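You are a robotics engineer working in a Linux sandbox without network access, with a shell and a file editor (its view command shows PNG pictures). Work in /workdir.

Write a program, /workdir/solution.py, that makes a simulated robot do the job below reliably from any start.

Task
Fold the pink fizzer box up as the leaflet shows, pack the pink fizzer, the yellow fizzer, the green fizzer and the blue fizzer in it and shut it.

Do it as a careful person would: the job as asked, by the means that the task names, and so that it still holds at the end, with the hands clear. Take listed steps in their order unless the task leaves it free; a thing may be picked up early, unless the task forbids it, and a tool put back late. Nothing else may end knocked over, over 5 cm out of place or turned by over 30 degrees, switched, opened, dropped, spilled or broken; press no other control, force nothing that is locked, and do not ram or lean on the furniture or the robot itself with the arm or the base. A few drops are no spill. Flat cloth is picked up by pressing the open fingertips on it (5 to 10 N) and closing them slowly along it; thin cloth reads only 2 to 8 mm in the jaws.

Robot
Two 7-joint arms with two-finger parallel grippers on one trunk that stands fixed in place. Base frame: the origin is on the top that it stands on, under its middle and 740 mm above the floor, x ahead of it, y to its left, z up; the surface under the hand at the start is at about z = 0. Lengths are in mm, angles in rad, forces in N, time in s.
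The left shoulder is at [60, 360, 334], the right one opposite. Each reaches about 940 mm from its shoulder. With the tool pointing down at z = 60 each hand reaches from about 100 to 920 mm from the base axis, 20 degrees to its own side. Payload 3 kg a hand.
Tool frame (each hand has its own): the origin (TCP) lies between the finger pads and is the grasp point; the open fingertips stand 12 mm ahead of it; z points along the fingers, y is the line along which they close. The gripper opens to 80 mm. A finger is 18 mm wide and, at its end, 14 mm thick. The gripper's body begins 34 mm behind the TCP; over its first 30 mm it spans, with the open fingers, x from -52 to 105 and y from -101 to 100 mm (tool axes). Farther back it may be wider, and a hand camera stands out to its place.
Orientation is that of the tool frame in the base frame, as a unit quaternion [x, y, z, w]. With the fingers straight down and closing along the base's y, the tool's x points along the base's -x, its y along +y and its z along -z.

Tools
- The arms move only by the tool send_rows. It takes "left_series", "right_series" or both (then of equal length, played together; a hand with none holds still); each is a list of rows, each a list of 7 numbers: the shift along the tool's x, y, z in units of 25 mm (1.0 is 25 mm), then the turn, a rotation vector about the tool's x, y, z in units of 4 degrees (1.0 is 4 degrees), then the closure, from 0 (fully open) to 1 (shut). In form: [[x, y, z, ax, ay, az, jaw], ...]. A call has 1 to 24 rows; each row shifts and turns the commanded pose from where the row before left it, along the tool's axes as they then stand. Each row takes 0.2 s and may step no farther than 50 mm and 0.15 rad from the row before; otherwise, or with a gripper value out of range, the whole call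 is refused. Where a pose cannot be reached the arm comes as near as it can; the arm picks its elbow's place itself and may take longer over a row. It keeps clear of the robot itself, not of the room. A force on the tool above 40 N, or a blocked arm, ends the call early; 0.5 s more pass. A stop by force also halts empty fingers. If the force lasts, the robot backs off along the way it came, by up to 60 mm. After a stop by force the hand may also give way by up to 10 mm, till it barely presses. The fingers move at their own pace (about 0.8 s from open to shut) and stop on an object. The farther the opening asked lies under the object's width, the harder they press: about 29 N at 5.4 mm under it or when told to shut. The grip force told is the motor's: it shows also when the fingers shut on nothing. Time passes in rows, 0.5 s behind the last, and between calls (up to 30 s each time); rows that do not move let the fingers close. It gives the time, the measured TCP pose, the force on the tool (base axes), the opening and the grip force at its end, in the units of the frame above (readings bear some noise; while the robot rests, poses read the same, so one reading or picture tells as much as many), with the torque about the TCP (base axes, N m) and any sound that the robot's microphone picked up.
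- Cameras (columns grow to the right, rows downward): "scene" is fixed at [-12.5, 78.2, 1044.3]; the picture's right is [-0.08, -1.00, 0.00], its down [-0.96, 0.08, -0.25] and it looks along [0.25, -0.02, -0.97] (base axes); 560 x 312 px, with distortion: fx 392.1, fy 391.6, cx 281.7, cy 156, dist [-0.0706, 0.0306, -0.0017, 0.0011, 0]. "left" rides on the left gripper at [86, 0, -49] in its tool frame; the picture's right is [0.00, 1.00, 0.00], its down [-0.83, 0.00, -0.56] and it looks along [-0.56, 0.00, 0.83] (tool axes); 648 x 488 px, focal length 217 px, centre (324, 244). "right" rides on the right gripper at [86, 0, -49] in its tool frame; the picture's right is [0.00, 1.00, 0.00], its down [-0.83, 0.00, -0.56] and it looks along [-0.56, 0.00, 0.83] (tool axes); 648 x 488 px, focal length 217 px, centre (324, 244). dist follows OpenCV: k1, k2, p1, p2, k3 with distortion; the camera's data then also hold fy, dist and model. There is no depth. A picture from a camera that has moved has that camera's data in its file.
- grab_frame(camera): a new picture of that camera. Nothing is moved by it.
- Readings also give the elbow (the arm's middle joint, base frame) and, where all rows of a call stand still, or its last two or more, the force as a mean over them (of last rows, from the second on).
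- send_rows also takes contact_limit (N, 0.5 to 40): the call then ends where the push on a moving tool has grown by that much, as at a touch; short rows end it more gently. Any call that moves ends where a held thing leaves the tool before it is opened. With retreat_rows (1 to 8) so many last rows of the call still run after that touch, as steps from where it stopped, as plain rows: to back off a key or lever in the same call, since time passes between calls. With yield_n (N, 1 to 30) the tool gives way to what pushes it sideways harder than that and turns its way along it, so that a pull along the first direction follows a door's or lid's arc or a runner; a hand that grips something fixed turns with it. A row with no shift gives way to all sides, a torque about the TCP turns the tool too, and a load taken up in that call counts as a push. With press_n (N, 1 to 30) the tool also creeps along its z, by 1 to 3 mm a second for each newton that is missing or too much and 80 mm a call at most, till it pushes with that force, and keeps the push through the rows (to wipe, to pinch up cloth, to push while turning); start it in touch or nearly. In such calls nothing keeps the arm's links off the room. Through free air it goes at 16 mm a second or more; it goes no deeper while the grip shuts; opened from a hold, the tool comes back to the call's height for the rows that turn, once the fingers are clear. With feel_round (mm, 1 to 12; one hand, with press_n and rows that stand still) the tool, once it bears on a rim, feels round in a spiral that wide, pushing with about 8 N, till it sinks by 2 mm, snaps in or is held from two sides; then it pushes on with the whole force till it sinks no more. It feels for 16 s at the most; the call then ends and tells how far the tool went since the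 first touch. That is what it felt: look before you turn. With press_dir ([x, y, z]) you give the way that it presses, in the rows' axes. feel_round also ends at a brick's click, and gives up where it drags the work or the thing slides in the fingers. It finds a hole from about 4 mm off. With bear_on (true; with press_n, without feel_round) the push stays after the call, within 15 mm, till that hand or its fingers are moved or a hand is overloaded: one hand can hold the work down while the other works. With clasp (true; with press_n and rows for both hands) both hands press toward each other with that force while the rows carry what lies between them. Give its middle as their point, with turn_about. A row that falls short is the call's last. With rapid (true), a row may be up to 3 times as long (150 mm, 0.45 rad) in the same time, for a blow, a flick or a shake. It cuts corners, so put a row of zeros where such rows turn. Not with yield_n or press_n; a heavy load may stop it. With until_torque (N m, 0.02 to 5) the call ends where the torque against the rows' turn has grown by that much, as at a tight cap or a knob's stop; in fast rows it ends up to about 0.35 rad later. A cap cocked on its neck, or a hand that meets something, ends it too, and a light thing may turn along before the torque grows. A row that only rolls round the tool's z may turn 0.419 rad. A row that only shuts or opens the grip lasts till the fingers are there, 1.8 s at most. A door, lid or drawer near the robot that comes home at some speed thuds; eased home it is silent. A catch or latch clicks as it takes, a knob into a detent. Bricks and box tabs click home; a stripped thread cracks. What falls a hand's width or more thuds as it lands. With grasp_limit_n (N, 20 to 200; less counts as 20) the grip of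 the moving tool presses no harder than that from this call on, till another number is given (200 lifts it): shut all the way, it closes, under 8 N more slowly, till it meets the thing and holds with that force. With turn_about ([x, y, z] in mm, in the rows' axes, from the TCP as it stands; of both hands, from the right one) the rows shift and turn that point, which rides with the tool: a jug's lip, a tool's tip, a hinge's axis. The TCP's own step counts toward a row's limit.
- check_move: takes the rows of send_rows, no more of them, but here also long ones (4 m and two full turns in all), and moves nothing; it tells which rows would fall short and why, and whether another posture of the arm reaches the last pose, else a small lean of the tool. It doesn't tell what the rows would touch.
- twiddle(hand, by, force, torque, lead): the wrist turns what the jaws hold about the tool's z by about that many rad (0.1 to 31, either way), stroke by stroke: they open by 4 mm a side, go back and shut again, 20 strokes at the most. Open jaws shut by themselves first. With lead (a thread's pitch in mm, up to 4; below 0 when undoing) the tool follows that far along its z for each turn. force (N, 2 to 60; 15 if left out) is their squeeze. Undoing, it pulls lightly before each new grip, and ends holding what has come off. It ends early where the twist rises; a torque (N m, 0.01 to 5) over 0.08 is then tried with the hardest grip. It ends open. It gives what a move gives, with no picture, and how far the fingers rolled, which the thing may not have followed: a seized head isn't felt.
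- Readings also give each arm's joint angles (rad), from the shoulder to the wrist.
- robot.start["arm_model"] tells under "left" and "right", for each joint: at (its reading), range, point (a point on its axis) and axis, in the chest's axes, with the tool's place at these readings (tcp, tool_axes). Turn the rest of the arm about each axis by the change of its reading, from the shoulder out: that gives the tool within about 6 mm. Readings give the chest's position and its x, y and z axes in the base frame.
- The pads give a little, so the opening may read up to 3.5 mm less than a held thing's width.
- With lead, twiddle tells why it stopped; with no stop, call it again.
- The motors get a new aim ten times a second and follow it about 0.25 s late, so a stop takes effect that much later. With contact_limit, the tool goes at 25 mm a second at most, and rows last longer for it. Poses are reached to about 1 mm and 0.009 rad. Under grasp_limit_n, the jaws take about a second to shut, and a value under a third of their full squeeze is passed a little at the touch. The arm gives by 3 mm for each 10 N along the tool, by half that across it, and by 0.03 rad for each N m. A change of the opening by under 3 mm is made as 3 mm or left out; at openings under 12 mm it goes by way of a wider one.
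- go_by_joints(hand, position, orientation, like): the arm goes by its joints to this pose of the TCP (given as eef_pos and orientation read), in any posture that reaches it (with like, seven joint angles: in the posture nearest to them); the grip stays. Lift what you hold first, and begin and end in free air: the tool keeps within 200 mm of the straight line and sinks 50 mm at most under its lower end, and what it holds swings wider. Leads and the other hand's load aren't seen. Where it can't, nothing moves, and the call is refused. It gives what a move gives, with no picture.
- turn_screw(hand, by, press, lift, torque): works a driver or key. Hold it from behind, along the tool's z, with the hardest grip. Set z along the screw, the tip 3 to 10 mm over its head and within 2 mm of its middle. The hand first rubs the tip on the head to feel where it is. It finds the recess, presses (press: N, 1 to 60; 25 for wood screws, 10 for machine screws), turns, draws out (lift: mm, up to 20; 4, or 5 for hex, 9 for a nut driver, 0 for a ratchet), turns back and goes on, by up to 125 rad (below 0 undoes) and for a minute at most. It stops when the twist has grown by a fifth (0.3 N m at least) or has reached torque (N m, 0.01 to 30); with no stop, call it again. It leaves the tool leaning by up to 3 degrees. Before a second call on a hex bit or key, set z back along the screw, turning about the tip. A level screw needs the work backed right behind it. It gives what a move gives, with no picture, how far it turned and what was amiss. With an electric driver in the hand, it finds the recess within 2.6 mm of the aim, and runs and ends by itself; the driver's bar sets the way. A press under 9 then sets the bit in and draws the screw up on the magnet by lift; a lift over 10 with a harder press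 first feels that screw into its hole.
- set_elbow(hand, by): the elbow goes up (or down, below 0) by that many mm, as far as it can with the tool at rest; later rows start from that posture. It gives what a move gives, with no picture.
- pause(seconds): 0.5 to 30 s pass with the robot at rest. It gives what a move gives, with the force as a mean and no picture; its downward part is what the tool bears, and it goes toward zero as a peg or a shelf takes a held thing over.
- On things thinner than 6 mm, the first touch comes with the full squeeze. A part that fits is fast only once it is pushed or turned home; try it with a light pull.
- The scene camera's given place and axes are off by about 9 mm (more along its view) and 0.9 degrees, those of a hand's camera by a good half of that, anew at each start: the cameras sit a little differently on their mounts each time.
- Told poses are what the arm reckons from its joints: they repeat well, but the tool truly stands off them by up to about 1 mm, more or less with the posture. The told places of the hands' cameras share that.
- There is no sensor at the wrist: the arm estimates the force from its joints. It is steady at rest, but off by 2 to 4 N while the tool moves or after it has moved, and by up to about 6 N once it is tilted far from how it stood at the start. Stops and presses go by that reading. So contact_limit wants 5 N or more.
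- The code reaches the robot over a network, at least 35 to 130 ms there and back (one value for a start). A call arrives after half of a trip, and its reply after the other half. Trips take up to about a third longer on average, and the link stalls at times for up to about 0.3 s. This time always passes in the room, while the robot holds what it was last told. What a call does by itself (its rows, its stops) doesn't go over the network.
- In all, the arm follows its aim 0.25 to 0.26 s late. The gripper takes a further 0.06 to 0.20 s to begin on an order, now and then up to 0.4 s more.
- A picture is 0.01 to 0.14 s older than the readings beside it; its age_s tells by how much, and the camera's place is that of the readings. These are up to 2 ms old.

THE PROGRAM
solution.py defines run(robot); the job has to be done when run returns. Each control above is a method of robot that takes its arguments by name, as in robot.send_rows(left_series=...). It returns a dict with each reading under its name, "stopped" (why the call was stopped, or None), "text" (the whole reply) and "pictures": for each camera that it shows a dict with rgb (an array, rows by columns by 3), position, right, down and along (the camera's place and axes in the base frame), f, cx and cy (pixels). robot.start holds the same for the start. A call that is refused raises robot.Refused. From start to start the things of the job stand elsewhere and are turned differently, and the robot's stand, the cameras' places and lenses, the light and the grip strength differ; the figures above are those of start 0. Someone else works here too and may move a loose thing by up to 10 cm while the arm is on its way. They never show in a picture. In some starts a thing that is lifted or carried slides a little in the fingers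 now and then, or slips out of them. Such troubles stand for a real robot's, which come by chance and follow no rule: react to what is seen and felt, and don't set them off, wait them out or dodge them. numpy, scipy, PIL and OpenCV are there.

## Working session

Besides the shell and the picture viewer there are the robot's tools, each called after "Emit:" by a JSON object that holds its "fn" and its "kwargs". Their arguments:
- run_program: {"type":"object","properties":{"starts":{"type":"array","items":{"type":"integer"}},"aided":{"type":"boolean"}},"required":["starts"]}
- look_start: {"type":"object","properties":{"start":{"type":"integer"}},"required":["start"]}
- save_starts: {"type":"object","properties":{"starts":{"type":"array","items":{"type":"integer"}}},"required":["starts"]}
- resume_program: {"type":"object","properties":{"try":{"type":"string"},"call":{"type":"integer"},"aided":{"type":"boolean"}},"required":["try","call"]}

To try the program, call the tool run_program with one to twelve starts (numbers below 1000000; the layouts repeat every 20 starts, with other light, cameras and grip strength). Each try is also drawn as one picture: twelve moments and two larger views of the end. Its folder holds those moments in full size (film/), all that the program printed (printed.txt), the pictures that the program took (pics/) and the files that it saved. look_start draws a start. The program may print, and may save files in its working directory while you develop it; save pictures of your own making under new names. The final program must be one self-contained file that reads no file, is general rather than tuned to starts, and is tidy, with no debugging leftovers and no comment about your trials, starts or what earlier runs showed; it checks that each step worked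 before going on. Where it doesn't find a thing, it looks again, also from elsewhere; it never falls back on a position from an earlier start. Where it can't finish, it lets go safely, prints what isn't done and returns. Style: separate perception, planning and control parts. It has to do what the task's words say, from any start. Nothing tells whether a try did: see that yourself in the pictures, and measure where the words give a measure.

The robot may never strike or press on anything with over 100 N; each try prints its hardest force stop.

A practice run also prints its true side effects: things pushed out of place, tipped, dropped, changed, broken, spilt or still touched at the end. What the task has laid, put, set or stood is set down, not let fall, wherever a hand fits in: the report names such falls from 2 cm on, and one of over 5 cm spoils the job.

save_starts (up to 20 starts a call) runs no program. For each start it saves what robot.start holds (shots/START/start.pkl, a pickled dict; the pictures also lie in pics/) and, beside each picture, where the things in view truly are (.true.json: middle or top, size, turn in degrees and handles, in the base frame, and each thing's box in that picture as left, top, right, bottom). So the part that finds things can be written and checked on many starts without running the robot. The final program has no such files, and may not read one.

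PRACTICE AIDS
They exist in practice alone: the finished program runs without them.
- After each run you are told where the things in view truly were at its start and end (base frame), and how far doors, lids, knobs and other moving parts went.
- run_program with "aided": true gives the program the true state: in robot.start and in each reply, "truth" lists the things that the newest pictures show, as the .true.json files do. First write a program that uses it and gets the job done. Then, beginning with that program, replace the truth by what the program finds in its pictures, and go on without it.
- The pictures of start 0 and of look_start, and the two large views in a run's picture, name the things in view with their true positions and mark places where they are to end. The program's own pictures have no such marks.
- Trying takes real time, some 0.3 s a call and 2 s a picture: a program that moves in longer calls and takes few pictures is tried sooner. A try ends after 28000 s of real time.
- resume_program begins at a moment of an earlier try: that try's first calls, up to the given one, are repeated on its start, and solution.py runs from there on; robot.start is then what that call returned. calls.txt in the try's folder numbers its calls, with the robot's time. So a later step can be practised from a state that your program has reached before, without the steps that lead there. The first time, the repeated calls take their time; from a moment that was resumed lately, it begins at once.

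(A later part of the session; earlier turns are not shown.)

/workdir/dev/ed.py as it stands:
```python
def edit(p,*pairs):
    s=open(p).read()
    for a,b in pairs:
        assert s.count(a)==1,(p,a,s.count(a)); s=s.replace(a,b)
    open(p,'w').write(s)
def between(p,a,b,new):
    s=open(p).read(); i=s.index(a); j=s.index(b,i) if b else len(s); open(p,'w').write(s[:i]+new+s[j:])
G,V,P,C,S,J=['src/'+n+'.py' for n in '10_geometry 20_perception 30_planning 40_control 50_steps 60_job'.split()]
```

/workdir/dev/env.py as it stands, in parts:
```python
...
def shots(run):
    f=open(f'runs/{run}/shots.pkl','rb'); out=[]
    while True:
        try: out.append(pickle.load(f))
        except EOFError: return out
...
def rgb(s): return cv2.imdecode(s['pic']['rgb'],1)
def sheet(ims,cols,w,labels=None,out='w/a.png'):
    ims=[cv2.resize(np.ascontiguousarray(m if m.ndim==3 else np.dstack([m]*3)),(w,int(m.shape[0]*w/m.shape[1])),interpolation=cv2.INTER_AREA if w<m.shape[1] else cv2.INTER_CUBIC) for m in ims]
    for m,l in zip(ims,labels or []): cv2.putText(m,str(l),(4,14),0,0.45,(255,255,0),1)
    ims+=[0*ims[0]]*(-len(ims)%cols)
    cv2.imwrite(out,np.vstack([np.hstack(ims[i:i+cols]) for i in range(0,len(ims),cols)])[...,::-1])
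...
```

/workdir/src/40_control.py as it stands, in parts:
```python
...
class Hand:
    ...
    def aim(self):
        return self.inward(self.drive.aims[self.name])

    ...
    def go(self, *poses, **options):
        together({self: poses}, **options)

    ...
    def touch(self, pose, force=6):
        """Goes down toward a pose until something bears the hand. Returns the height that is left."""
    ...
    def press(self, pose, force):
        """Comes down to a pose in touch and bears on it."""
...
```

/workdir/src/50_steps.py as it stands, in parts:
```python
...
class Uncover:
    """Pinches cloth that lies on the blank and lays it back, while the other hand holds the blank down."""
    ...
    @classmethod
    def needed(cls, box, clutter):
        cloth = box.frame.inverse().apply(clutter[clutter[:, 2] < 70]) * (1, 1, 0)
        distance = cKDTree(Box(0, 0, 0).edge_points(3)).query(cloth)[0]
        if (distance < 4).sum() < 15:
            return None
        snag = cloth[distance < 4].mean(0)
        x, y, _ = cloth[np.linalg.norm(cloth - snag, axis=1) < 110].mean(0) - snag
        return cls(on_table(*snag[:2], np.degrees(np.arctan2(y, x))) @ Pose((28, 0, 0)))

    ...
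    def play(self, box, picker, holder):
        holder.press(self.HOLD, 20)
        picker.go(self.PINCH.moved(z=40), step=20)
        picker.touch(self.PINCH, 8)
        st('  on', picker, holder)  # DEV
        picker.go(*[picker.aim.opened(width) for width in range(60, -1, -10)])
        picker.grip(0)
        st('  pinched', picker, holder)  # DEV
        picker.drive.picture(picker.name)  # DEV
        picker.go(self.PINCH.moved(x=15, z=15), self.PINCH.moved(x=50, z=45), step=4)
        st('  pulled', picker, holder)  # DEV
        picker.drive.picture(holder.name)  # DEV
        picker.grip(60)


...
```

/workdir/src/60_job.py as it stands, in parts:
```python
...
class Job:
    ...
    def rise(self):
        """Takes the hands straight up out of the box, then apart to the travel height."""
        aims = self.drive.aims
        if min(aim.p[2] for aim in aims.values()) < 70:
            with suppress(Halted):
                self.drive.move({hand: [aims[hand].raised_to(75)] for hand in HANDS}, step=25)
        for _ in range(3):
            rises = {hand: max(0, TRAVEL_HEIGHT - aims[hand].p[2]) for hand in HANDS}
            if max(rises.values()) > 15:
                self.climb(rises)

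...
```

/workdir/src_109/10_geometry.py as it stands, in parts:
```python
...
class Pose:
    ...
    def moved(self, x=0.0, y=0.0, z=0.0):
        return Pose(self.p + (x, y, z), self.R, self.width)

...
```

```bash
cd /workdir; ls runs/110_start18 runs/110_start18/film shots/18 shots/18/pics 2>/dev/null | head -60; cat runs/110_start18/log.txt | head -50; cat dev/env.py
```

```text
runs/110_start18:
calls.pkl
calls.txt
film
film.png
log.txt
pics
printed.txt
shots.pkl
solution.py
states.pkl

runs/110_start18/film:
00_0s.png
01_12s.png
02_29s.png
03_40s.png
04_59s.png
05_71s.png
06_89s.png
07_106s.png
08_119s.png
09_136s.png
10_152s.png
11_166s.png

shots/18:
pics
start.pkl

shots/18/pics:
000_left.json
000_left.png
000_left.true.json
000_right.json
000_right.png
000_right.true.json
000_scene.json
000_scene.png
000_scene.true.json
seen n=17 1.00 (308,-161,235) | err [ 0.8  0.5 -0.4]
== taking the cloth off the blank  rc ld+
   gap 98 l m0.76 room inf r m0.55 room 78
   stayed [-0.8 -0.7  0.4] 0.97
   HALT n=27 stopped in row 19 (right hand): the force on the tool changed by as much as was asked; the commanded [0 3 0] [-2  0  4]
  on r[0.4 1.  8.6] w70 F[-1 -1  4] l[0.5 1.1 4.1] w80 F[-2 -2  0] box=308,-162,2/-124/0
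  pinched r[0.4 0.9 9.9] w15 F[ 1 -1  6] l[0.3 1.2 4.1] w80 F[-3 -1  0] box=308,-160,2/-121/0
  pulled r[48.3 -1.3 43.2] w70 F[-2 -1  1] l[0.3 1.2 4.1] w80 F[-2 -1  0]
   resync right [-2.5 -0.8 -1.6] [-0.3 -0.1 -0.3] 0.3
seen n=39 0.99 (309,-160,239) | err [0.6 0.4 0.3]
seen n=56 1.00 (309,-160,239) | err [0.7 0.3 0.2]
   slide 8 11 to [ 348.5 -169.7  182.7] in 2 tested 1 2 level 0.8 22
== shoving the blank to where the arms have room [ -68.3 -125.3  -10.1] rc la
   gap 246 l m0.44 room inf r m0.31 room 64
   stayed [-0.9  0.1  0.4] 0.96
  shoved r[49.5 61.7  3.6] w80 F[1 2 0] box=235,-41,2/-130/0
seen n=71 0.99 (236,-40,230) | err [1.1 0.3 0.1]
   slide 25 10 to [ 318.2 -174.7  176.6] in 3 tested 10 1 level 0.8 22
== shoving the blank to where the arms have room [ -3.4  92.1 -24.3] ra la
   gap 135 l m0.39 room inf r m0.61 room 72
   stayed [-1.8 -2.3  0.2] 0.96
  shoved r[-129.1   51.8    3.3] w80 F[1 0 1] box=320,-98,2/-150/0
seen n=85 0.99 (320,-98,209) | err [ 0.1 -0.4 -0.2]
   slide 22 6 to [ 325.5 -181.1  175.9] in 2 tested 1 1 level 0.8 22
== shoving the blank to where the arms have room [ 37.2 -74.5   5.9] rc la
   gap 186 l m0.44 room inf r m0.52 room 94
   stayed [-1.5  0.7  0.5] 0.94
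  shoved r[-67.  121.    3.6] w80 F[0 1 0] box=238,-76,2/-138/0
seen n=98 0.99 (239,-76,221) | err [ 1.1  0.8 -0.2]
GIVE UP shoving the blank to where the arms have room did not work
import glob,sys,os,pickle
os.environ['OPENBLAS_NUM_THREADS']='1'
os.chdir('/workdir'); sys.path.insert(0,'dev')
exec(compile(''.join(open(f).read() for f in sorted(glob.glob('src/[1-6]*.py')))+open('dev/shim.py').read().replace("open('log.txt','w')","sys.stdout").replace("'shots.pkl'","os.devnull").replace("'looks.pkl'","os.devnull"),'solution.py','exec'))
from lay import layout
def start(s): return pickle.load(open(f'shots/{s}/start.pkl','rb'))
def world(s):
    T=layout(s); P=Planner(start(s)); P.set_obstacles(true_obstacles(T)); t=T['pink fizzer box']
    return P,Box(*t['centre'][:2],t['yaw'])
class W:
    def __init__(s,st,f={}): s.st,s.f=st if isinstance(st,list) else [st],f
    def ok(s,P,b):
        b=b.folded(s.f); return any(P.cast(b.frame,t.roles(b),SP[0]) for t in s.st)
def fmap(P,b,steps,fds,xs=range(480,239,-30),ys=range(90,-241,-30)):
    from multiprocessing import Pool
    global _cell
    FL=Floor(P.obstacles.data,b)
    def _cell(a):
        c=replace(b,x=a[0],y=a[2],yaw=a[1]+90)
        return '.' if FL.room[FL.cells(c.place)]<15 else '%x'%sum(2**i for i,s in enumerate(steps) if s.ok(P,c))
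    with Pool(2) as p:
        for x in xs: print(x,*[''.join(p.map(_cell,[(x,fd,y) for y in ys])) for fd in fds])
def desc(c):
    return '--' if not c else '%s%s,%s/%d'%(c[0].hand[0],mn(c[0].manner),mn(c[1].manner),arm_gaps(c[0].spheres[2:],c[1].spheres[2:]).min())
def explain(P,b,roles): return [[len(P.courses(h,[b.frame@r.frame@k for k in r.keys],r.manners)) for h in HANDS] for r in roles]
SP=[2]
def why(P,hand,keys,manner):
    arm=P.arms[hand]; out=[]
    for k in [entry_over(hand,keys[0])]+keys:
        q=arm.postures(held(k,manner),90); n0=len(q)
        q=q[(abs(q[:,0]-.8)<1.7)&(abs(q[:,2])<1.3)&(abs(q[:,4])<1.75)]
        if not len(q): out.append('%d/0'%n0); continue
        m=arm.margin(q); r=P.clearance(arm.spheres(q)); i=np.argmax(np.minimum(m*100,r)); 
        j=np.argmin(np.minimum(q[i]-arm.limits[:,0],arm.limits[:,1]-q[i]))
        out.append('%d/%d m%.2f(j%d) r%.0f'%(n0,len(q),m[i],j+1,min(r[i],99)))
    return out
class FakeDrive:
    reading={'time_s':0}
    def picture(s,c): return {}
def eyes_of(s):
    TRUTH.clear(); TRUTH.update(layout(s)); e=TrueEyes({}); e.look(FakeDrive()); return e
READY={n:90. for n in CREASES}|{'back wall':40,'lid':10,'lid flap':60}
def calls(run): return pickle.load(open(glob.glob(f'runs/{run}/calls.pkl')[0],'rb'))
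def find(run,n):
    L=[l.split() for l in open(f'runs/{run}/calls.txt')]; return sum('grab' not in ' '.join(l) for l in L if l[0].isdigit() and 0<int(l[0])<=n)-1
def show(run,n,a=-2,b=2):
    C=calls(run); P,_=world(int(run.split('start')[1])%20); i0=find(run,n)
    for i in range(i0+a,min(len(C),i0+b)):
        k,kw,q,p=C[i]; S={h:P.arms[h].spheres(q[h]) for h in HANDS}
        D=np.linalg.norm(S['left'][:,None]-S['right'],axis=2)-Arm.RADII[:,None]-Arm.RADII; a=np.unravel_index(D.argmin(),D.shape)
        T=cKDTree(TRUNK); tr={h:(T.query(S[h])[0]-Arm.RADII)[3:] for h in HANDS}
        print(i-i0,k,''.join(x[0] for x in kw if 'series' in x) or kw.get('hand'),'gap %.0f'%D.min(),int(a[0]),int(a[1]),*['%s %s q%s tr%.0f(%d)'%(h[0],p[h][0].round().astype(int),np.array2string(q[h],precision=2),tr[h].min(),tr[h].argmin()+3) for h in HANDS])
def shots(run):
    f=open(f'runs/{run}/shots.pkl','rb'); out=[]
    while True:
        try: out.append(pickle.load(f))
        except EOFError: return out
def boxof(T):
    TRUTH.clear(); TRUTH.update(T); return true_box()
def rgb(s): return cv2.imdecode(s['pic']['rgb'],1)
def sheet(ims,cols,w,labels=None,out='w/a.png'):
    ims=[cv2.resize(np.ascontiguousarray(m if m.ndim==3 else np.dstack([m]*3)),(w,int(m.shape[0]*w/m.shape[1])),interpolation=cv2.INTER_AREA if w<m.shape[1] else cv2.INTER_CUBIC) for m in ims]
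    for m,l in zip(ims,labels or []): cv2.putText(m,str(l),(4,14),0,0.45,(255,255,0),1)
    ims+=[0*ims[0]]*(-len(ims)%cols)
    cv2.imwrite(out,np.vstack([np.hstack(ims[i:i+cols]) for i in range(0,len(ims),cols)])[...,::-1])
def proj(pic,P):
    d=np.asarray(P,float)-pic['position']; z=d@pic['along']; return np.stack([d@pic['right'],d@pic['down']],-1)/z[...,None]*pic['f']+(pic['cx'],pic['cy'])
def crop(s,im=None,size=500,m=12):
    p=proj(s['pic'],boxof(s['truth']).edge_points(20)).clip(0,(648,488)); c=(p.min(0)+p.max(0))/2; h=np.ptp(p,axis=0).max()/2+m
    k=size/2/h; M=np.array([[k,0,size/2-k*c[0]],[0,k,size/2-k*c[1]]])
    return cv2.warpAffine(rgb(s) if im is None else im,M,(size,size),flags=cv2.INTER_CUBIC),M
def exact(T):
    "the true box, its place refined from the panels' rounded middles"
    b=boxof(T); 
    if max(map(abs,b.folds.values()))>1: return b
    mid={'lid':(0,186),'lid flap':(0,272.7),'front wall':(0,-95.5),'back wall':(0,95.5),'left side':(-103.2,0),'right side':(103.2,0),'wall top':(0,-120.5)}
    P=[((0,0),T['pink fizzer box']['centre'][:2])]+[(m,T['pink fizzer box '+n]['centre'][:2]) for n,m in mid.items() if 'pink fizzer box '+n in T]
    f=lambda v:np.concatenate([on_table(*v).apply((*m,0))[:2]-c for m,c in P])
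    return b.placed(least_squares(f,b.place,loss='cauchy').x)
def view(s,M=None): return View(s['hand'],{**s['pic'],'rgb':rgb(s)},M[s['hand']] if M else Pose())
def states(run): return pickle.load(open(f'runs/{run}/states.pkl','rb'))
def eyes_at(run,n):
    S=states(run)[n]; e=Eyes(); e.mounts={h:Pose(*m) for h,m in S['mounts'].items()}; e.box=Box(*S['box']); e.tray_rim,e.fixed,e.fizzers=S['tray_rim'],S['fixed'],dict(S['fizzers'])
    e.unsure=set(); P=Planner(start(int(run.split('start')[1])%20)); P.set_obstacles(e.obstacles); return e,P
def plan(obst,boxes,extra=(),k=.4):
    im=np.full((int(900*k),int(1500*k),3),255,np.uint8); px=lambda p:(int((800-p[1])*k),int((800-p[0])*k))
    for p in obst: cv2.circle(im,px(p),1,(0,0,0) if p[2]<70 else (170,170,170),-1)
    for p in extra: cv2.circle(im,px(p),1,(255,0,0),-1)
    for i,b in enumerate(boxes):
        c=[(220,0,0),(0,160,0),(0,0,255),(200,150,0),(200,0,200),(0,180,180)][i%6]
        for p in b.edge_points(4): im[min(px(p)[1],len(im)-1),px(p)[0]]=c
    return im
def drift(run):
    "aim minus measured after each call, with the call's number"
    C=calls(run); L=[int(l.split()[0]) for l in open(f'runs/{run}/calls.txt') if l.split()[0].isdigit() and 'grab' not in l and int(l.split()[0])>0]
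    halts={int(x) for x in re.findall(r'HALT n=(\d+)',open(f'runs/{run}/log.txt').read())}; aim=None; out=[]
    for n,(k,kw,q,p,*_) in zip(L,C):
        if aim is None or n in halts: aim={h:Pose(*p[h]) for h in HANDS}
        elif 'position' in kw: aim[kw['hand']]=Pose(kw['position'],Rotation.from_quat(kw['orientation']).as_matrix())
        else:
            for h in HANDS:
                for r in kw.get(h+'_series',[]): aim[h]=aim[h]@Pose(np.array(r[:3])*25,turn(np.array(r[3:6]),4))
        out.append((n,k,kw.get('hand'),{h:aim[h].p-p[h][0] for h in HANDS},{h:p[h][0] for h in HANDS},{h:np.degrees(np.linalg.norm(spin_between(aim[h],Pose(*p[h])))) for h in HANDS}))
    return out
```

View /workdir/runs/110_start18/film.png

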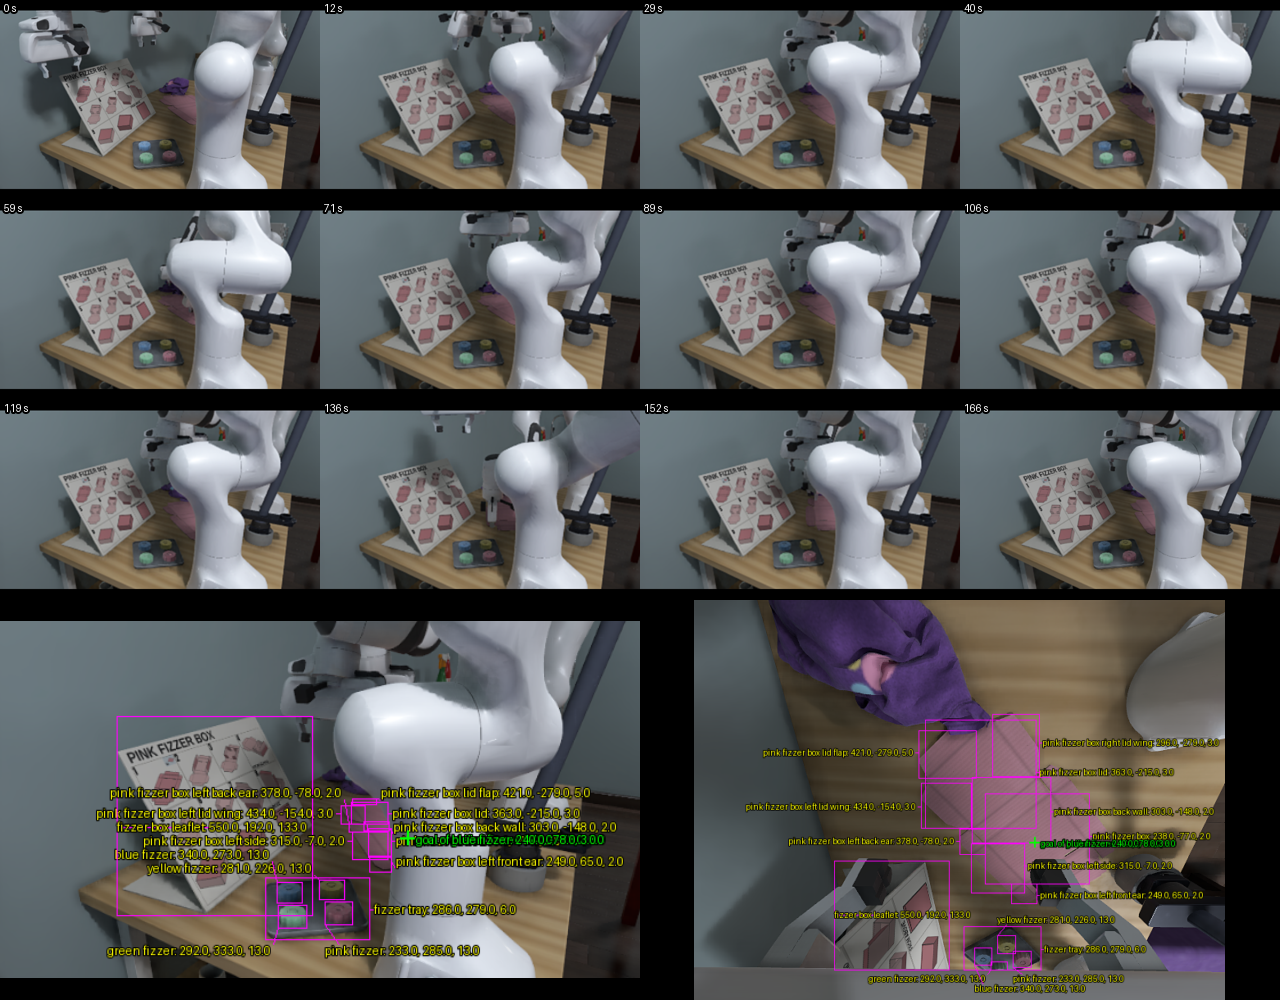

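```bash
cd /workdir; cat > dev/t.py <<'E'
from env import *
S=shots('110_start18')
print([(i,s['tag'],s['hand']) for i,s in enumerate(S)][:34])
sheet([rgb(S[i]) for i in (1,3,5,7,10,11)],3,640)
E
python3 dev/t.py; cat src/10_geometry.py | sed -n 1,200p
```

```text
[(0, 'survey', 'left'), (1, 'survey', 'right'), (2, 'survey', 'left'), (3, 'survey', 'right'), (4, 'survey', 'left'), (5, 'survey', 'right'), (6, 'survey', 'left'), (7, 'survey', 'right'), (8, 'hover', 'right'), (9, 'hover', 'left'), (10, 'hover', 'right'), (11, 'hover', 'left'), (12, 'look', 'left'), (13, 'look', 'right'), (14, 'survey', 'left'), (15, 'survey', 'right'), (16, 'survey', 'left'), (17, 'survey', 'right'), (18, 'survey', 'left'), (19, 'survey', 'right'), (20, 'survey', 'left'), (21, 'survey', 'right'), (22, 'hover', 'right'), (23, 'look', 'left'), (24, 'look', 'right'), (25, 'hover', 'right'), (26, 'look', 'left'), (27, 'look', 'right'), (28, 'hover', 'right'), (29, 'look', 'left'), (30, 'look', 'right')]
"""Fold the pink fizzer box, pack the four fizzers in it and shut it.

Lengths are in mm, forces in N and angles in degrees; only joint angles are in rad.
The parts of this file: geometry, perception, planning, control, the steps and the job.
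"""
import itertools
import re
from collections import Counter
from contextlib import suppress
from dataclasses import dataclass, field, replace
from functools import partial

import cv2
import numpy as np
from scipy import ndimage
from scipy.optimize import least_squares
from scipy.spatial import cKDTree
from scipy.spatial.transform import Rotation

# ======================================================================================
# Geometry: poses, the robot's arms and the box's blank
# ======================================================================================

HANDS = ("left", "right")
OTHER = {"left": "right", "right": "left"}
OWN_SIDE = {"left": 1, "right": -1}
UP = np.array([0.0, 0.0, 1.0])
TIP = 12.0          # how far the fingertips stand ahead of the TCP
FINGER = 14.0       # a fingertip's thickness
WIDE = 80.0         # the gripper's full opening


def cosd(angle):
    return np.cos(np.radians(angle))


def sind(angle):
    return np.sin(np.radians(angle))


def wrap(angle):
    return (angle + 180) % 360 - 180


def heading(azimuth):
    return np.array([cosd(azimuth), sind(azimuth), 0.0])


def turn(axis, angle):
    return cv2.Rodrigues(np.radians(angle) * np.asarray(axis, float))[0]


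class Pose:
    """A frame. As an aim for a hand it may also name the gripper's opening."""

    def __init__(self, p=(0, 0, 0), R=np.eye(3), width=None):
        self.p, self.R, self.width = np.array(p, float), R, width

    def __matmul__(self, other):
        return Pose(self.apply(other.p), self.R @ other.R, other.width)

    def apply(self, points):
        return np.asarray(points, float) @ self.R.T + self.p

    def inverse(self):
        return Pose(-self.R.T @ self.p, self.R.T)

    def moved(self, x=0.0, y=0.0, z=0.0):
        return Pose(self.p + (x, y, z), self.R, self.width)

    def raised_to(self, z):
        return self.moved(z=max(0.0, z - self.p[2]))

    def opened(self, width):
        return Pose(self.p, self.R, width)

    def toward(self, goal, part):
        return Pose(self.p + part * (goal.p - self.p),
                    Rotation.from_rotvec(part * spin_between(self, goal)).as_matrix() @ self.R,
                    self.width if goal.width is None else goal.width)


def spin_between(start, goal):
    """The rotation vector, in rad, that turns one pose's axes into another's."""
    return Rotation.from_matrix(goal.R @ start.R.T).as_rotvec()


def on_table(x, y, yaw):
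    return Pose((x, y, 0), turn(UP, yaw))


def apart(places, *others):
    """How far places (x, y, yaw) of the box are from the nearest of some others; a degree counts as 3 mm."""
    shift = np.asarray(places, float)[..., None, :] - others
    return np.hypot(np.hypot(shift[..., 0], shift[..., 1]), 3 * wrap(shift[..., 2])).min(-1)


def tool_at(point, camera=0.0, pitch=0.0, roll=0.0, width=None, touch=(0, 0, TIP)):
    """The pose that puts the tool's point `touch` at `point`, fingers down.

    The camera stands toward the azimuth `camera`; the hand leans toward its camera by
    `pitch` and toward the tool's +y by `roll`.
    """
    R = (turn(UP, camera - 180) @ turn((0, 1, 0), -pitch) @ turn((1, 0, 0), -roll)
         @ np.diag([-1.0, 1.0, -1.0]))
    return Pose(np.asarray(point, float) - R @ touch, R, width)


def _beads(link, start, end, radius, count):
    return [(link, centre, radius) for centre in np.linspace(start, end, count)]


class Arm:
    """Kinematics of one arm, and its shape as a string of spheres."""

    UPPER, FORE, ELBOW, WRIST, REACH = 316.0, 384.0, 82.5, 88.0, 207.0
    OFFSETS = np.array([(0, 0, 0), (0, 0, 0), (0, 0, UPPER), (ELBOW, 0, 0),
                        (-ELBOW, 0, FORE), (0, 0, 0), (-WRIST, 0, REACH)])
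    LINKS = (_beads(0, (0, -72, 0), (0, 72, 0), 74, 3)
             + _beads(2, (0, 0, -245), (0, 0, -80), 60, 4)
             + _beads(3, (0, -55, 0), (0, 55, 0), 60, 3)
             + _beads(4, (0, 0, -300), (0, 0, -220), 60, 3)
             + _beads(4, (0, 40, -180), (0, 40, -180), 48, 1)
             + _beads(4, (0, 75, -130), (0, 85, -60), 34, 3)
             + _beads(4, (0, 50, 0), (0, 80, 0), 52, 2)
             + _beads(5, (0, 0, 0), (-40, 0, 0), 50, 2)
             + _beads(5, (-88, 0, -36), (-88, 0, 64), 46, 4))
    HAND = (_beads(6, (0, -62, -122), (0, -62, -122), 34, 1)
            + _beads(6, (0, -72, -60), (0, 72, -60), 31, 7)
            + _beads(6, (0, -78, -80), (0, 78, -80), 26, 7)
            + _beads(6, (-38, 0, -52), (-38, 0, -72), 22, 2)
            + _beads(6, (93, 0, -60), (93, 0, -60), 22, 1)
            + _beads(6, (45, 0, -82), (70, 0, -72), 10, 3)
            + _beads(6, (0, -47, -10), (0, 47, -10), 14, 2))
    RADII = np.array([radius for _, _, radius in LINKS + HAND])

    def __init__(self, hand, start):
        model = start["arm_model"][hand]
        self.shoulder = np.add(start["chest position"], model["point"][0])
        self.limits = np.array(model["range"], float)
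        self.mirror = -OWN_SIDE[hand]
        self.signs = np.array([self.mirror, 1] * 3 + [self.mirror], float)
        self.beads = [np.reshape([centre for i, centre, _ in self.LINKS + self.HAND if i == link], (-1, 3))
                      * (1, self.mirror, 1) for link in range(7)]

    def margin(self, postures):
        """How far each posture stays from the nearest joint limit."""
        return np.minimum(postures - self.limits[:, 0], self.limits[:, 1] - postures).min(-1)

    @staticmethod
    def slack(postures):
        """How much further the elbow may bend before the robot swings it round."""
        return 2.8 - postures[..., 3]

    def frames(self, postures):
        """The origin and the axes of each link; the last origin is the TCP."""
        q = np.asarray(postures, float) * self.signs
        cos, sin = np.cos(q)[..., None], np.sin(q)[..., None]
        origin, R, frames = self.shoulder, np.zeros((*q.shape[:-1], 3, 3)) + np.eye(3), []
        for i, offset in enumerate(self.OFFSETS):
            origin, c, s = origin + R @ offset, cos[..., i, :], sin[..., i, :]
            x, y, z = np.moveaxis(R, -1, 0)
            R = np.stack((c * x - s * z, y, s * x + c * z) if i % 2 else
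                         (c * x + s * y, c * y - s * x, z), -1)
            frames.append((origin, R))
        return frames

    def spheres(self, postures):
        """The centres of the arm's spheres for each posture."""
        return np.concatenate([origin[..., None, :] + beads @ np.swapaxes(R, -1, -2)
                               for beads, (origin, R) in zip(self.beads, self.frames(postures))], -2)

    def follow(self, postures, shift, spin=np.zeros(3)):
        """The postures after the tool has shifted and turned, with the least joint motion."""
        count = 2 + int(max(np.abs(shift).max() / 50, np.abs(spin).max() / 0.25))
        frames = self.frames(postures)
        start, start_R = frames[-1]
        for part in np.r_[1:count + 1, count] / count:
            origins = np.stack([origin for origin, _ in frames], -2)
            axes = np.stack([R[..., 2 - i % 2] for i, (_, R) in enumerate(frames)], -2)
            tcp, R = frames[-1]
            jacobian = np.concatenate([np.cross(axes, tcp[:, None] - origins) / 1000, axes], -1)
            goal_R = Rotation.from_rotvec(part * spin).as_matrix() @ start_R
            error = np.c_[(start + part * shift - tcp) / 1000, np.cross(R, goal_R, axis=1).sum(2) / 2]
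            weights = np.linalg.solve(np.swapaxes(jacobian, 1, 2) @ jacobian + 1e-4 * np.eye(6),
                                      error[..., None])
            postures = postures + (jacobian @ weights)[..., 0] * self.signs
            frames = self.frames(postures)
        return postures

    def postures(self, pose, samples=120):
        """All postures that reach a pose, sampled along the last joint's range."""
        q7 = np.linspace(*self.limits[6], samples) * self.signs[6]
        tool = pose.R[:, 2]
        aside = np.outer(np.cos(q7), pose.R[:, 0]) - np.outer(np.sin(q7), pose.R[:, 1])
        axis6 = np.cross(tool, aside)
        wrist = pose.p - self.REACH * tool + self.WRIST * aside - self.shoulder
        span = np.linalg.norm(wrist, axis=1)
        ray = wrist / span[:, None]
        upper, fore = np.hypot(self.ELBOW, (self.UPPER, self.FORE))
```

View /workdir/w/a.png

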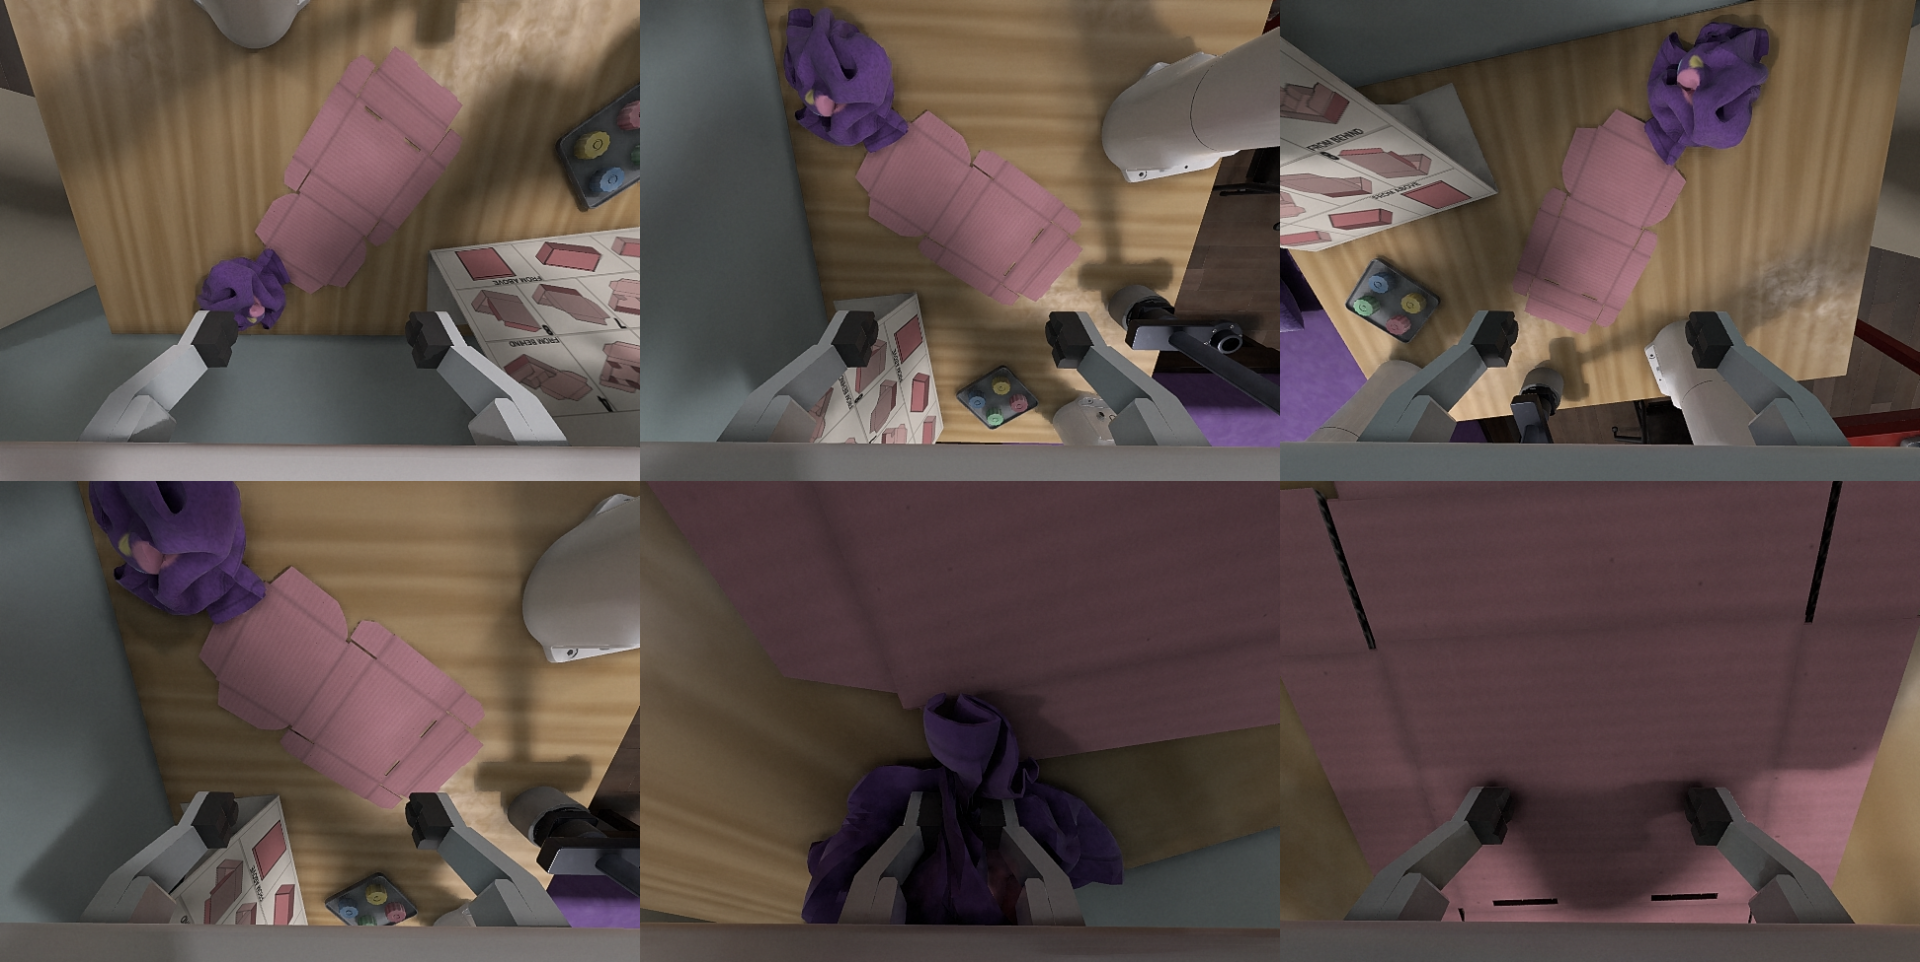

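```bash
cd /workdir; cat > dev/t.py <<'E'
exec(open('dev/ed.py').read())
edit(S,('''    def needed(cls, box, clutter):
''','''    def needed(cls, box, clutter, least):
'''),("if (distance < 4).sum() < 15:","if (distance < 4).sum() < least:"),
('''        holder.press(self.HOLD, 20)
        picker.go(self.PINCH.moved(z=40), step=20)
        picker.touch(self.PINCH, 8)
''','''        picker.go(self.PINCH.moved(z=40), step=20)
        picker.touch(self.PINCH, 8)
        holder.press(self.HOLD, 20)
'''),
("picker.go(self.PINCH.moved(x=15, z=15), self.PINCH.moved(x=50, z=45), step=4)","picker.go(picker.aim.moved(x=12, z=14), picker.aim.moved(x=50, z=35), step=4)"))
edit(J,('''        for _ in range(3):
            step, obstacles = Uncover.needed(self.eyes.box, self.eyes.fixed), self.eyes.obstacles''','''        for least in (15, 3, 3):
            step, obstacles = Uncover.needed(self.eyes.box, self.eyes.fixed, least), self.eyes.obstacles'''))
E
python3 dev/t.py; sh dev/mk f2
```

```text
(no output)
```

Emit:
{"fn": "run_program", "kwargs": {"starts": [18,38], "aided": true}}

```text
start 18: the program ran to its end; ended at 341 s after 175 calls; force stops 2, the hardest at 40 N; side effects: purple tee was pushed out of place; picture: runs/111_start18/film.png
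truly, at the start (base frame, mm): pink fizzer box middle [308.0, -162.0, 2.0], turned -124.0 degrees; pink fizzer middle [233.0, 285.0, 13.0], turned -51.0 degrees; yellow fizzer middle [281.0, 226.0, 13.0], turned -51.0 degrees; green fizzer middle [292.0, 333.0, 13.0], turned -51.0 degrees; blue fizzer middle [340.0, 273.0, 13.0], turned -51.0 degrees; fizzer box leaflet middle [550.0, 192.0, 133.0], turned -83.0 degrees; pink fizzer box left back ear middle [445.0, -130.0, 2.0], turned to 0.0 degrees (shut 90.0, open 0.0); pink fizzer box left side middle [366.0, -76.0, 2.0], turned to 0.0 degrees (shut 90.0, open 0.0); pink fizzer box left lid wing middle [517.0, -191.0, 3.0], turned to -0.0 degrees (shut 90.0, open 0.0); fizzer tray middle [286.0, 279.0, 6.0], turned -51.0 degrees; pink fizzer box left front ear middle [285.0, -22.0, 2.0], turned to 0.0 degrees (shut 90.0, open 0.0); pink fizzer box back wall middle [388.0, -216.0, 2.0], turned to 0.3 degrees (shut 90.0, open 0.0); pink fizzer box lid middle [462.0, -266.0, 3.0], turned to 0.6 degrees (shut 90.0, open 0.0); pink fizzer box lid flap middle [533.0, -315.0, 4.0], turned to 0.0 degrees (shut 90.0, open 0.0)
truly, at the end (base frame, mm): pink fizzer box middle [405.0, -167.0, 2.0], turned -91.0 degrees; pink fizzer middle [233.0, 285.0, 13.0], turned -51.0 degrees; pink fizzer box inside top [406.0, -167.0, 3.0], turned -91.0 degrees; yellow fizzer middle [281.0, 226.0, 13.0], turned -51.0 degrees; green fizzer middle [292.0, 333.0, 13.0], turned -51.0 degrees; blue fizzer middle [340.0, 273.0, 13.0], turned -51.0 degrees; pink fizzer box right side middle [403.0, -270.0, 2.0], turned to 0.7 degrees (shut 90.0, open 0.0); fizzer box leaflet middle [550.0, 192.0, 133.0], turned -83.0 degrees; pink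 fizzer box front wall middle [309.0, -166.0, 2.0], turned to 0.3 degrees (shut 90.0, open 0.0); pink fizzer box right front ear middle [305.0, -268.0, 2.0], turned to 0.4 degrees (shut 90.0, open 0.0); pink fizzer box right back ear middle [498.0, -272.0, 2.0], turned to 0.7 degrees (shut 90.0, open 0.0); pink fizzer box back wall middle [500.0, -169.0, 2.0], turned to 0.0 degrees (shut 90.0, open 0.0); pink fizzer box wall top middle [284.0, -165.0, 2.0], turned to 0.1 degrees (shut 90.0, open 0.0); pink fizzer box inner wall middle [259.0, -165.0, 2.0], turned to -0.1 degrees (shut 90.0, open 0.0); pink fizzer box left side middle [406.0, -64.0, 2.0], turned to 0.6 degrees (shut 90.0, open 0.0); fizzer tray middle [286.0, 279.0, 6.0], turned -51.0 degrees
truly, parts that move: pink fizzer box left back ear turns from 90 (shut) to 0 (open) degrees: 0 at the start, 0 to 0.4 on the way, 0.4 at the end; pink fizzer box left side turns from 90 (shut) to 0 (open) degrees: 0 at the start, 0 to 0.6 on the way, 0.6 at the end; pink fizzer box left lid wing turns from 90 (shut) to 0 (open) degrees: -0 at the start, -0 to -0 on the way, -0 at the end; pink fizzer box left front ear turns from 90 (shut) to 0 (open) degrees: 0 at the start, 0 to 0.7 on the way, 0.6 at the end; pink fizzer box back wall turns from 90 (shut) to 0 (open) degrees: 0.3 at the start, 0 to 5.1 on the way, 0 at the end; pink fizzer box lid turns from 90 (shut) to 0 (open) degrees: 0.6 at the start, 0 to 1.4 on the way, 0 at the end; pink fizzer box lid flap turns from 90 (shut) to 0 (open) degrees: 0 at the start, -2.1 to 0 on the way, -0.2 at the end; pink fizzer box right lid wing turns from 90 (shut) to 0 (open) degrees: -0 at the start, -0.1 to -0 on the way, -0.1 at the end
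While taking the cloth off the blank: stopped in row 15 (left hand): the force on the tool passed its limit at 40 N (the readings are from after the stop); the commanded pose is now the measured one
While taking the cloth off the blank: stopped in row 14 (left hand): the force on the tool passed its limit at 40 N (the readings are from after the stop); the commanded pose is now the measured one
Stopped, because shoving the blank to where the arms have room did not work. Not done: the sides are not folded up; the ears are not turned in; the front wall is not latched; the lid's wings and flap are not folded; the fizzers are not all packed; the lid is not shut.

start 38: the program ran to its end; ended at 314 s after 175 calls; force stops 2, the hardest at 40 N; side effects: purple tee was pushed out of place; picture: runs/111_start38/film.png
truly, at the start (base frame, mm): pink fizzer box middle [308.0, -162.0, 2.0], turned -124.0 degrees; pink fizzer middle [233.0, 285.0, 13.0], turned -51.0 degrees; pink fizzer box inside top [310.0, -163.0, 3.0], turned -124.0 degrees; yellow fizzer middle [281.0, 226.0, 13.0], turned -51.0 degrees; green fizzer middle [292.0, 333.0, 13.0], turned -51.0 degrees; blue fizzer middle [340.0, 273.0, 13.0], turned -51.0 degrees; fizzer box leaflet middle [550.0, 192.0, 133.0], turned -83.0 degrees; pink fizzer box left back ear middle [445.0, -130.0, 2.0], turned to 0.0 degrees (shut 90.0, open 0.0); pink fizzer box left side middle [366.0, -76.0, 2.0], turned to 0.0 degrees (shut 90.0, open 0.0); pink fizzer box left front ear middle [285.0, -22.0, 2.0], turned to 0.0 degrees (shut 90.0, open 0.0); pink fizzer box left lid wing middle [517.0, -191.0, 3.0], turned to -0.0 degrees (shut 90.0, open 0.0); pink fizzer box back wall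 middle [388.0, -216.0, 2.0], turned to 0.3 degrees (shut 90.0, open 0.0); fizzer tray middle [286.0, 279.0, 6.0], turned -51.0 degrees; pink fizzer box lid middle [462.0, -266.0, 3.0], turned to 0.6 degrees (shut 90.0, open 0.0); pink fizzer box front wall middle [229.0, -108.0, 2.0], turned to 0.0 degrees (shut 90.0, open 0.0); pink fizzer box wall top middle [208.0, -94.0, 2.0], turned to -0.0 degrees (shut 90.0, open 0.0)
truly, at the end (base frame, mm): pink fizzer box middle [385.0, -185.0, 2.0], turned -104.0 degrees; pink fizzer middle [233.0, 285.0, 13.0], turned -51.0 degrees; pink fizzer box inside top [386.0, -185.0, 3.0], turned -104.0 degrees; yellow fizzer middle [281.0, 226.0, 13.0], turned -51.0 degrees; green fizzer middle [292.0, 333.0, 13.0], turned -51.0 degrees; blue fizzer middle [340.0, 273.0, 13.0], turned -51.0 degrees; fizzer box leaflet middle [550.0, 192.0, 133.0], turned -83.0 degrees; pink fizzer box back wall middle [478.0, -207.0, 2.0], turned to -0.1 degrees (shut 90.0, open 0.0); pink fizzer box right side middle [360.0, -285.0, 2.0], turned to -0.1 degrees (shut 90.0, open 0.0); pink fizzer box right back ear middle [453.0, -307.0, 2.0], turned to 0.7 degrees (shut 90.0, open 0.0); pink fizzer box front wall middle [291.0, -162.0, 2.0], turned to 0.1 degrees (shut 90.0, open 0.0); pink fizzer box left side middle [409.0, -84.0, 2.0], turned to -0.1 degrees (shut 90.0, open 0.0); pink fizzer box right front ear middle [265.0, -262.0, 2.0], turned to 0.1 degrees (shut 90.0, open 0.0); pink fizzer box wall top middle [267.0, -156.0, 2.0], turned to -0.0 degrees (shut 90.0, open 0.0); pink fizzer box left back ear middle [501.0, -107.0, 2.0], turned to 0.7 degrees (shut 90.0, open 0.0); fizzer tray middle [286.0, 279.0, 6.0], turned -51.0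 degrees
truly, parts that move: pink fizzer box left back ear turns from 90 (shut) to 0 (open) degrees: 0 at the start, 0 to 1 on the way, 0.7 at the end; pink fizzer box left side turns from 90 (shut) to 0 (open) degrees: 0 at the start, -0.1 to 0.9 on the way, -0.1 at the end; pink fizzer box left front ear turns from 90 (shut) to 0 (open) degrees: 0 at the start, 0 to 0.2 on the way, 0 at the end; pink fizzer box left lid wing turns from 90 (shut) to 0 (open) degrees: -0 at the start, -0 to -0 on the way, -0 at the end; pink fizzer box back wall turns from 90 (shut) to 0 (open) degrees: 0.3 at the start, -0.1 to 2.7 on the way, -0.1 at the end; pink fizzer box lid turns from 90 (shut) to 0 (open) degrees: 0.6 at the start, 0.2 to 1.2 on the way, 0.2 at the end; pink fizzer box front wall turns from 90 (shut) to 0 (open) degrees: 0 at the start, 0 to 0.2 on the way, 0.1 at the end; pink fizzer box wall top turns from 90 (shut) to 0 (open) degrees: -0 at the start, -0 to -0 on the way, -0 at the end
While taking the cloth off the blank: stopped in row 12 (left hand): the force on the tool passed its limit at 40 N (the readings are from after the stop); the commanded pose is now the measured one
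While taking the cloth off the blank: stopped in row 11 (left hand): the force on the tool passed its limit at 40 N (the readings are from after the stop); the commanded pose is now the measured one
Stopped, because shoving the blank to where the arms have room did not work. Not done: the sides are not folded up; the ears are not turned in; the front wall is not latched; the lid's wings and flap are not folded; the fizzers are not all packed; the lid is not shut.
```

```bash
cd /workdir; cat runs/111_start18/log.txt | cut -c1-170| head -40; cat > dev/t.py <<'E'
from env import *
S=shots('111_start18')
I=[i for i,s in enumerate(S) if s['hand']=='right' and s['tag']!='survey'][:9]
print([(i,S[i]['tag']) for i in I])
sheet([rgb(S[i]) for i in I],3,560,I)
E
python3 dev/t.py
```

```text
seen n=17 1.00 (308,-161,235) | err [ 0.7  0.3 -0.4]
== taking the cloth off the blank  rc ld+
   gap 101 l m0.78 room inf r m0.55 room 78
   stayed [-0.7  0.1  0.4] 0.98
   HALT n=24 stopped in row 18 (right hand): the force on the tool changed by as much as was asked; the commanded [ 0  0 -2] [-1  0  4]
  on r[ 0.5  0.5 10. ] w70 F[0 0 3] l[0.1 0.6 3.8] w80 F[-6 -6 20] box=308,-162,2/-124/0
  pinched r[ 0.8 -0.1 11.7] w14 F[ 1 -3  7] l[0.3 0.8 3.8] w80 F[-5 -5 19] fl=-2 box=309,-162,2/-124/0
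  pulled r[45.6 -0.5 41.4] w13 F[-11  -2  -2] l[0.3 4.2 3.9] w80 F[-4  4 16] bw=5 box=313,-164,2/-122/0
   resync right [-6.7  3.6 -5. ] [ 0.  -0.1 -0.3] 1.2
   resync right [ 5.5 -4.3  4. ] [ 1.  -0.9 -0.4] 1.0
seen n=39 0.99 (313,-164,238) | err [ 0.2  0.3 -0.4]
seen n=56 1.00 (313,-164,238) | err [ 1.   0.9 -0.5]
== taking the cloth off the blank  rc lc+
   gap 74 l m1.11 room inf r m0.62 room 58
   stayed [ 0.4 -2.2  0.7] 0.97
   HALT n=63 stopped in row 20 (right hand): the force on the tool changed by as much as was asked; the commanded [-1 -1  1] [-1  0  3]
  on r[0.5 0.4 5.5] w70 F[0 0 3] l[0.2 0.2 3.6] w80 F[-4 -7 20] bw=1 box=313,-165,2/-121/0
  pinched r[0.2 0.6 6.4] w12 F[0 0 6] l[0.5 0.5 3.6] w80 F[-4 -6 20] box=313,-166,2/-121/0
   HALT n=70 stopped in row 15 (left hand): the force on the tool passed its limit at 40 N (the readings are from [ 0 -2  1] [ 0 -1  0]
   TROUBLE stopped in row 15 (left hand): the force on the tool passed 
seen n=77 0.99 (350,-195,243) | err [ 1.5  0.1 -0.6]
seen n=94 1.00 (350,-196,243) | err [ 1.1 -0.2 -0.4]
== taking the cloth off the blank  ra+ lb-
   gap 77 l m0.85 room inf r m0.61 room 35
   stayed [-1.3  2.1  0.3] 0.95
   HALT n=101 stopped in row 20 (right hand): the force on the tool changed by as much as was asked; the commanded [ 0  1 -2] [-1  1  3]
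  on r[0.6 0.9 4.9] w70 F[-1  0  3] l[0.2 0.5 3.8] w80 F[-4 -4 18] fl=0 box=350,-196,2/-116/0
  pinched r[0.8 0.6 5.4] w15 F[0 0 4] l[0.4 0.6 3.8] w80 F[-4 -4 18]
   HALT n=108 stopped in row 14 (left hand): the force on the tool passed its limit at 40 N (the readings are from [ 1  2 -1] [ 0  0 -1]
   TROUBLE stopped in row 14 (left hand): the force on the tool passed 
seen n=115 0.99 (390,-229,242) | err [ 0.6 -0.2 -0. ]
seen n=132 1.00 (390,-229,242) | err [ 0.7 -0.3 -0.2]
   slide 6 2 to [ 381.5 -312.7  272.6] in 2 tested 32 25 level 0 10
== shoving the blank to where the arms have room [-14.1  -0.9   7. ] rc la
   gap 302 l m0.44 room inf r m0.47 room 90
   stayed [-0.4  1.3  0.3] 0.95
  shoved r[ 34.9 185.    3.1] w80 F[ 1 -1  0] box=395,-215,2/-110/0
seen n=146 0.99 (395,-215,249) | err [ 0.8  0.3 -0.7]
   slide 2 0 to [ 408.5 -162.7  269.3] in 2 tested 27 21 level 0 10
== shoving the blank to where the arms have room [-12.4   0.1  -1.1] lc ra
[(8, 'hover'), (10, 'hover'), (13, 'look'), (22, 'hover'), (24, 'hover'), (26, 'look'), (35, 'hover'), (37, 'hover'), (39, 'look')]
```

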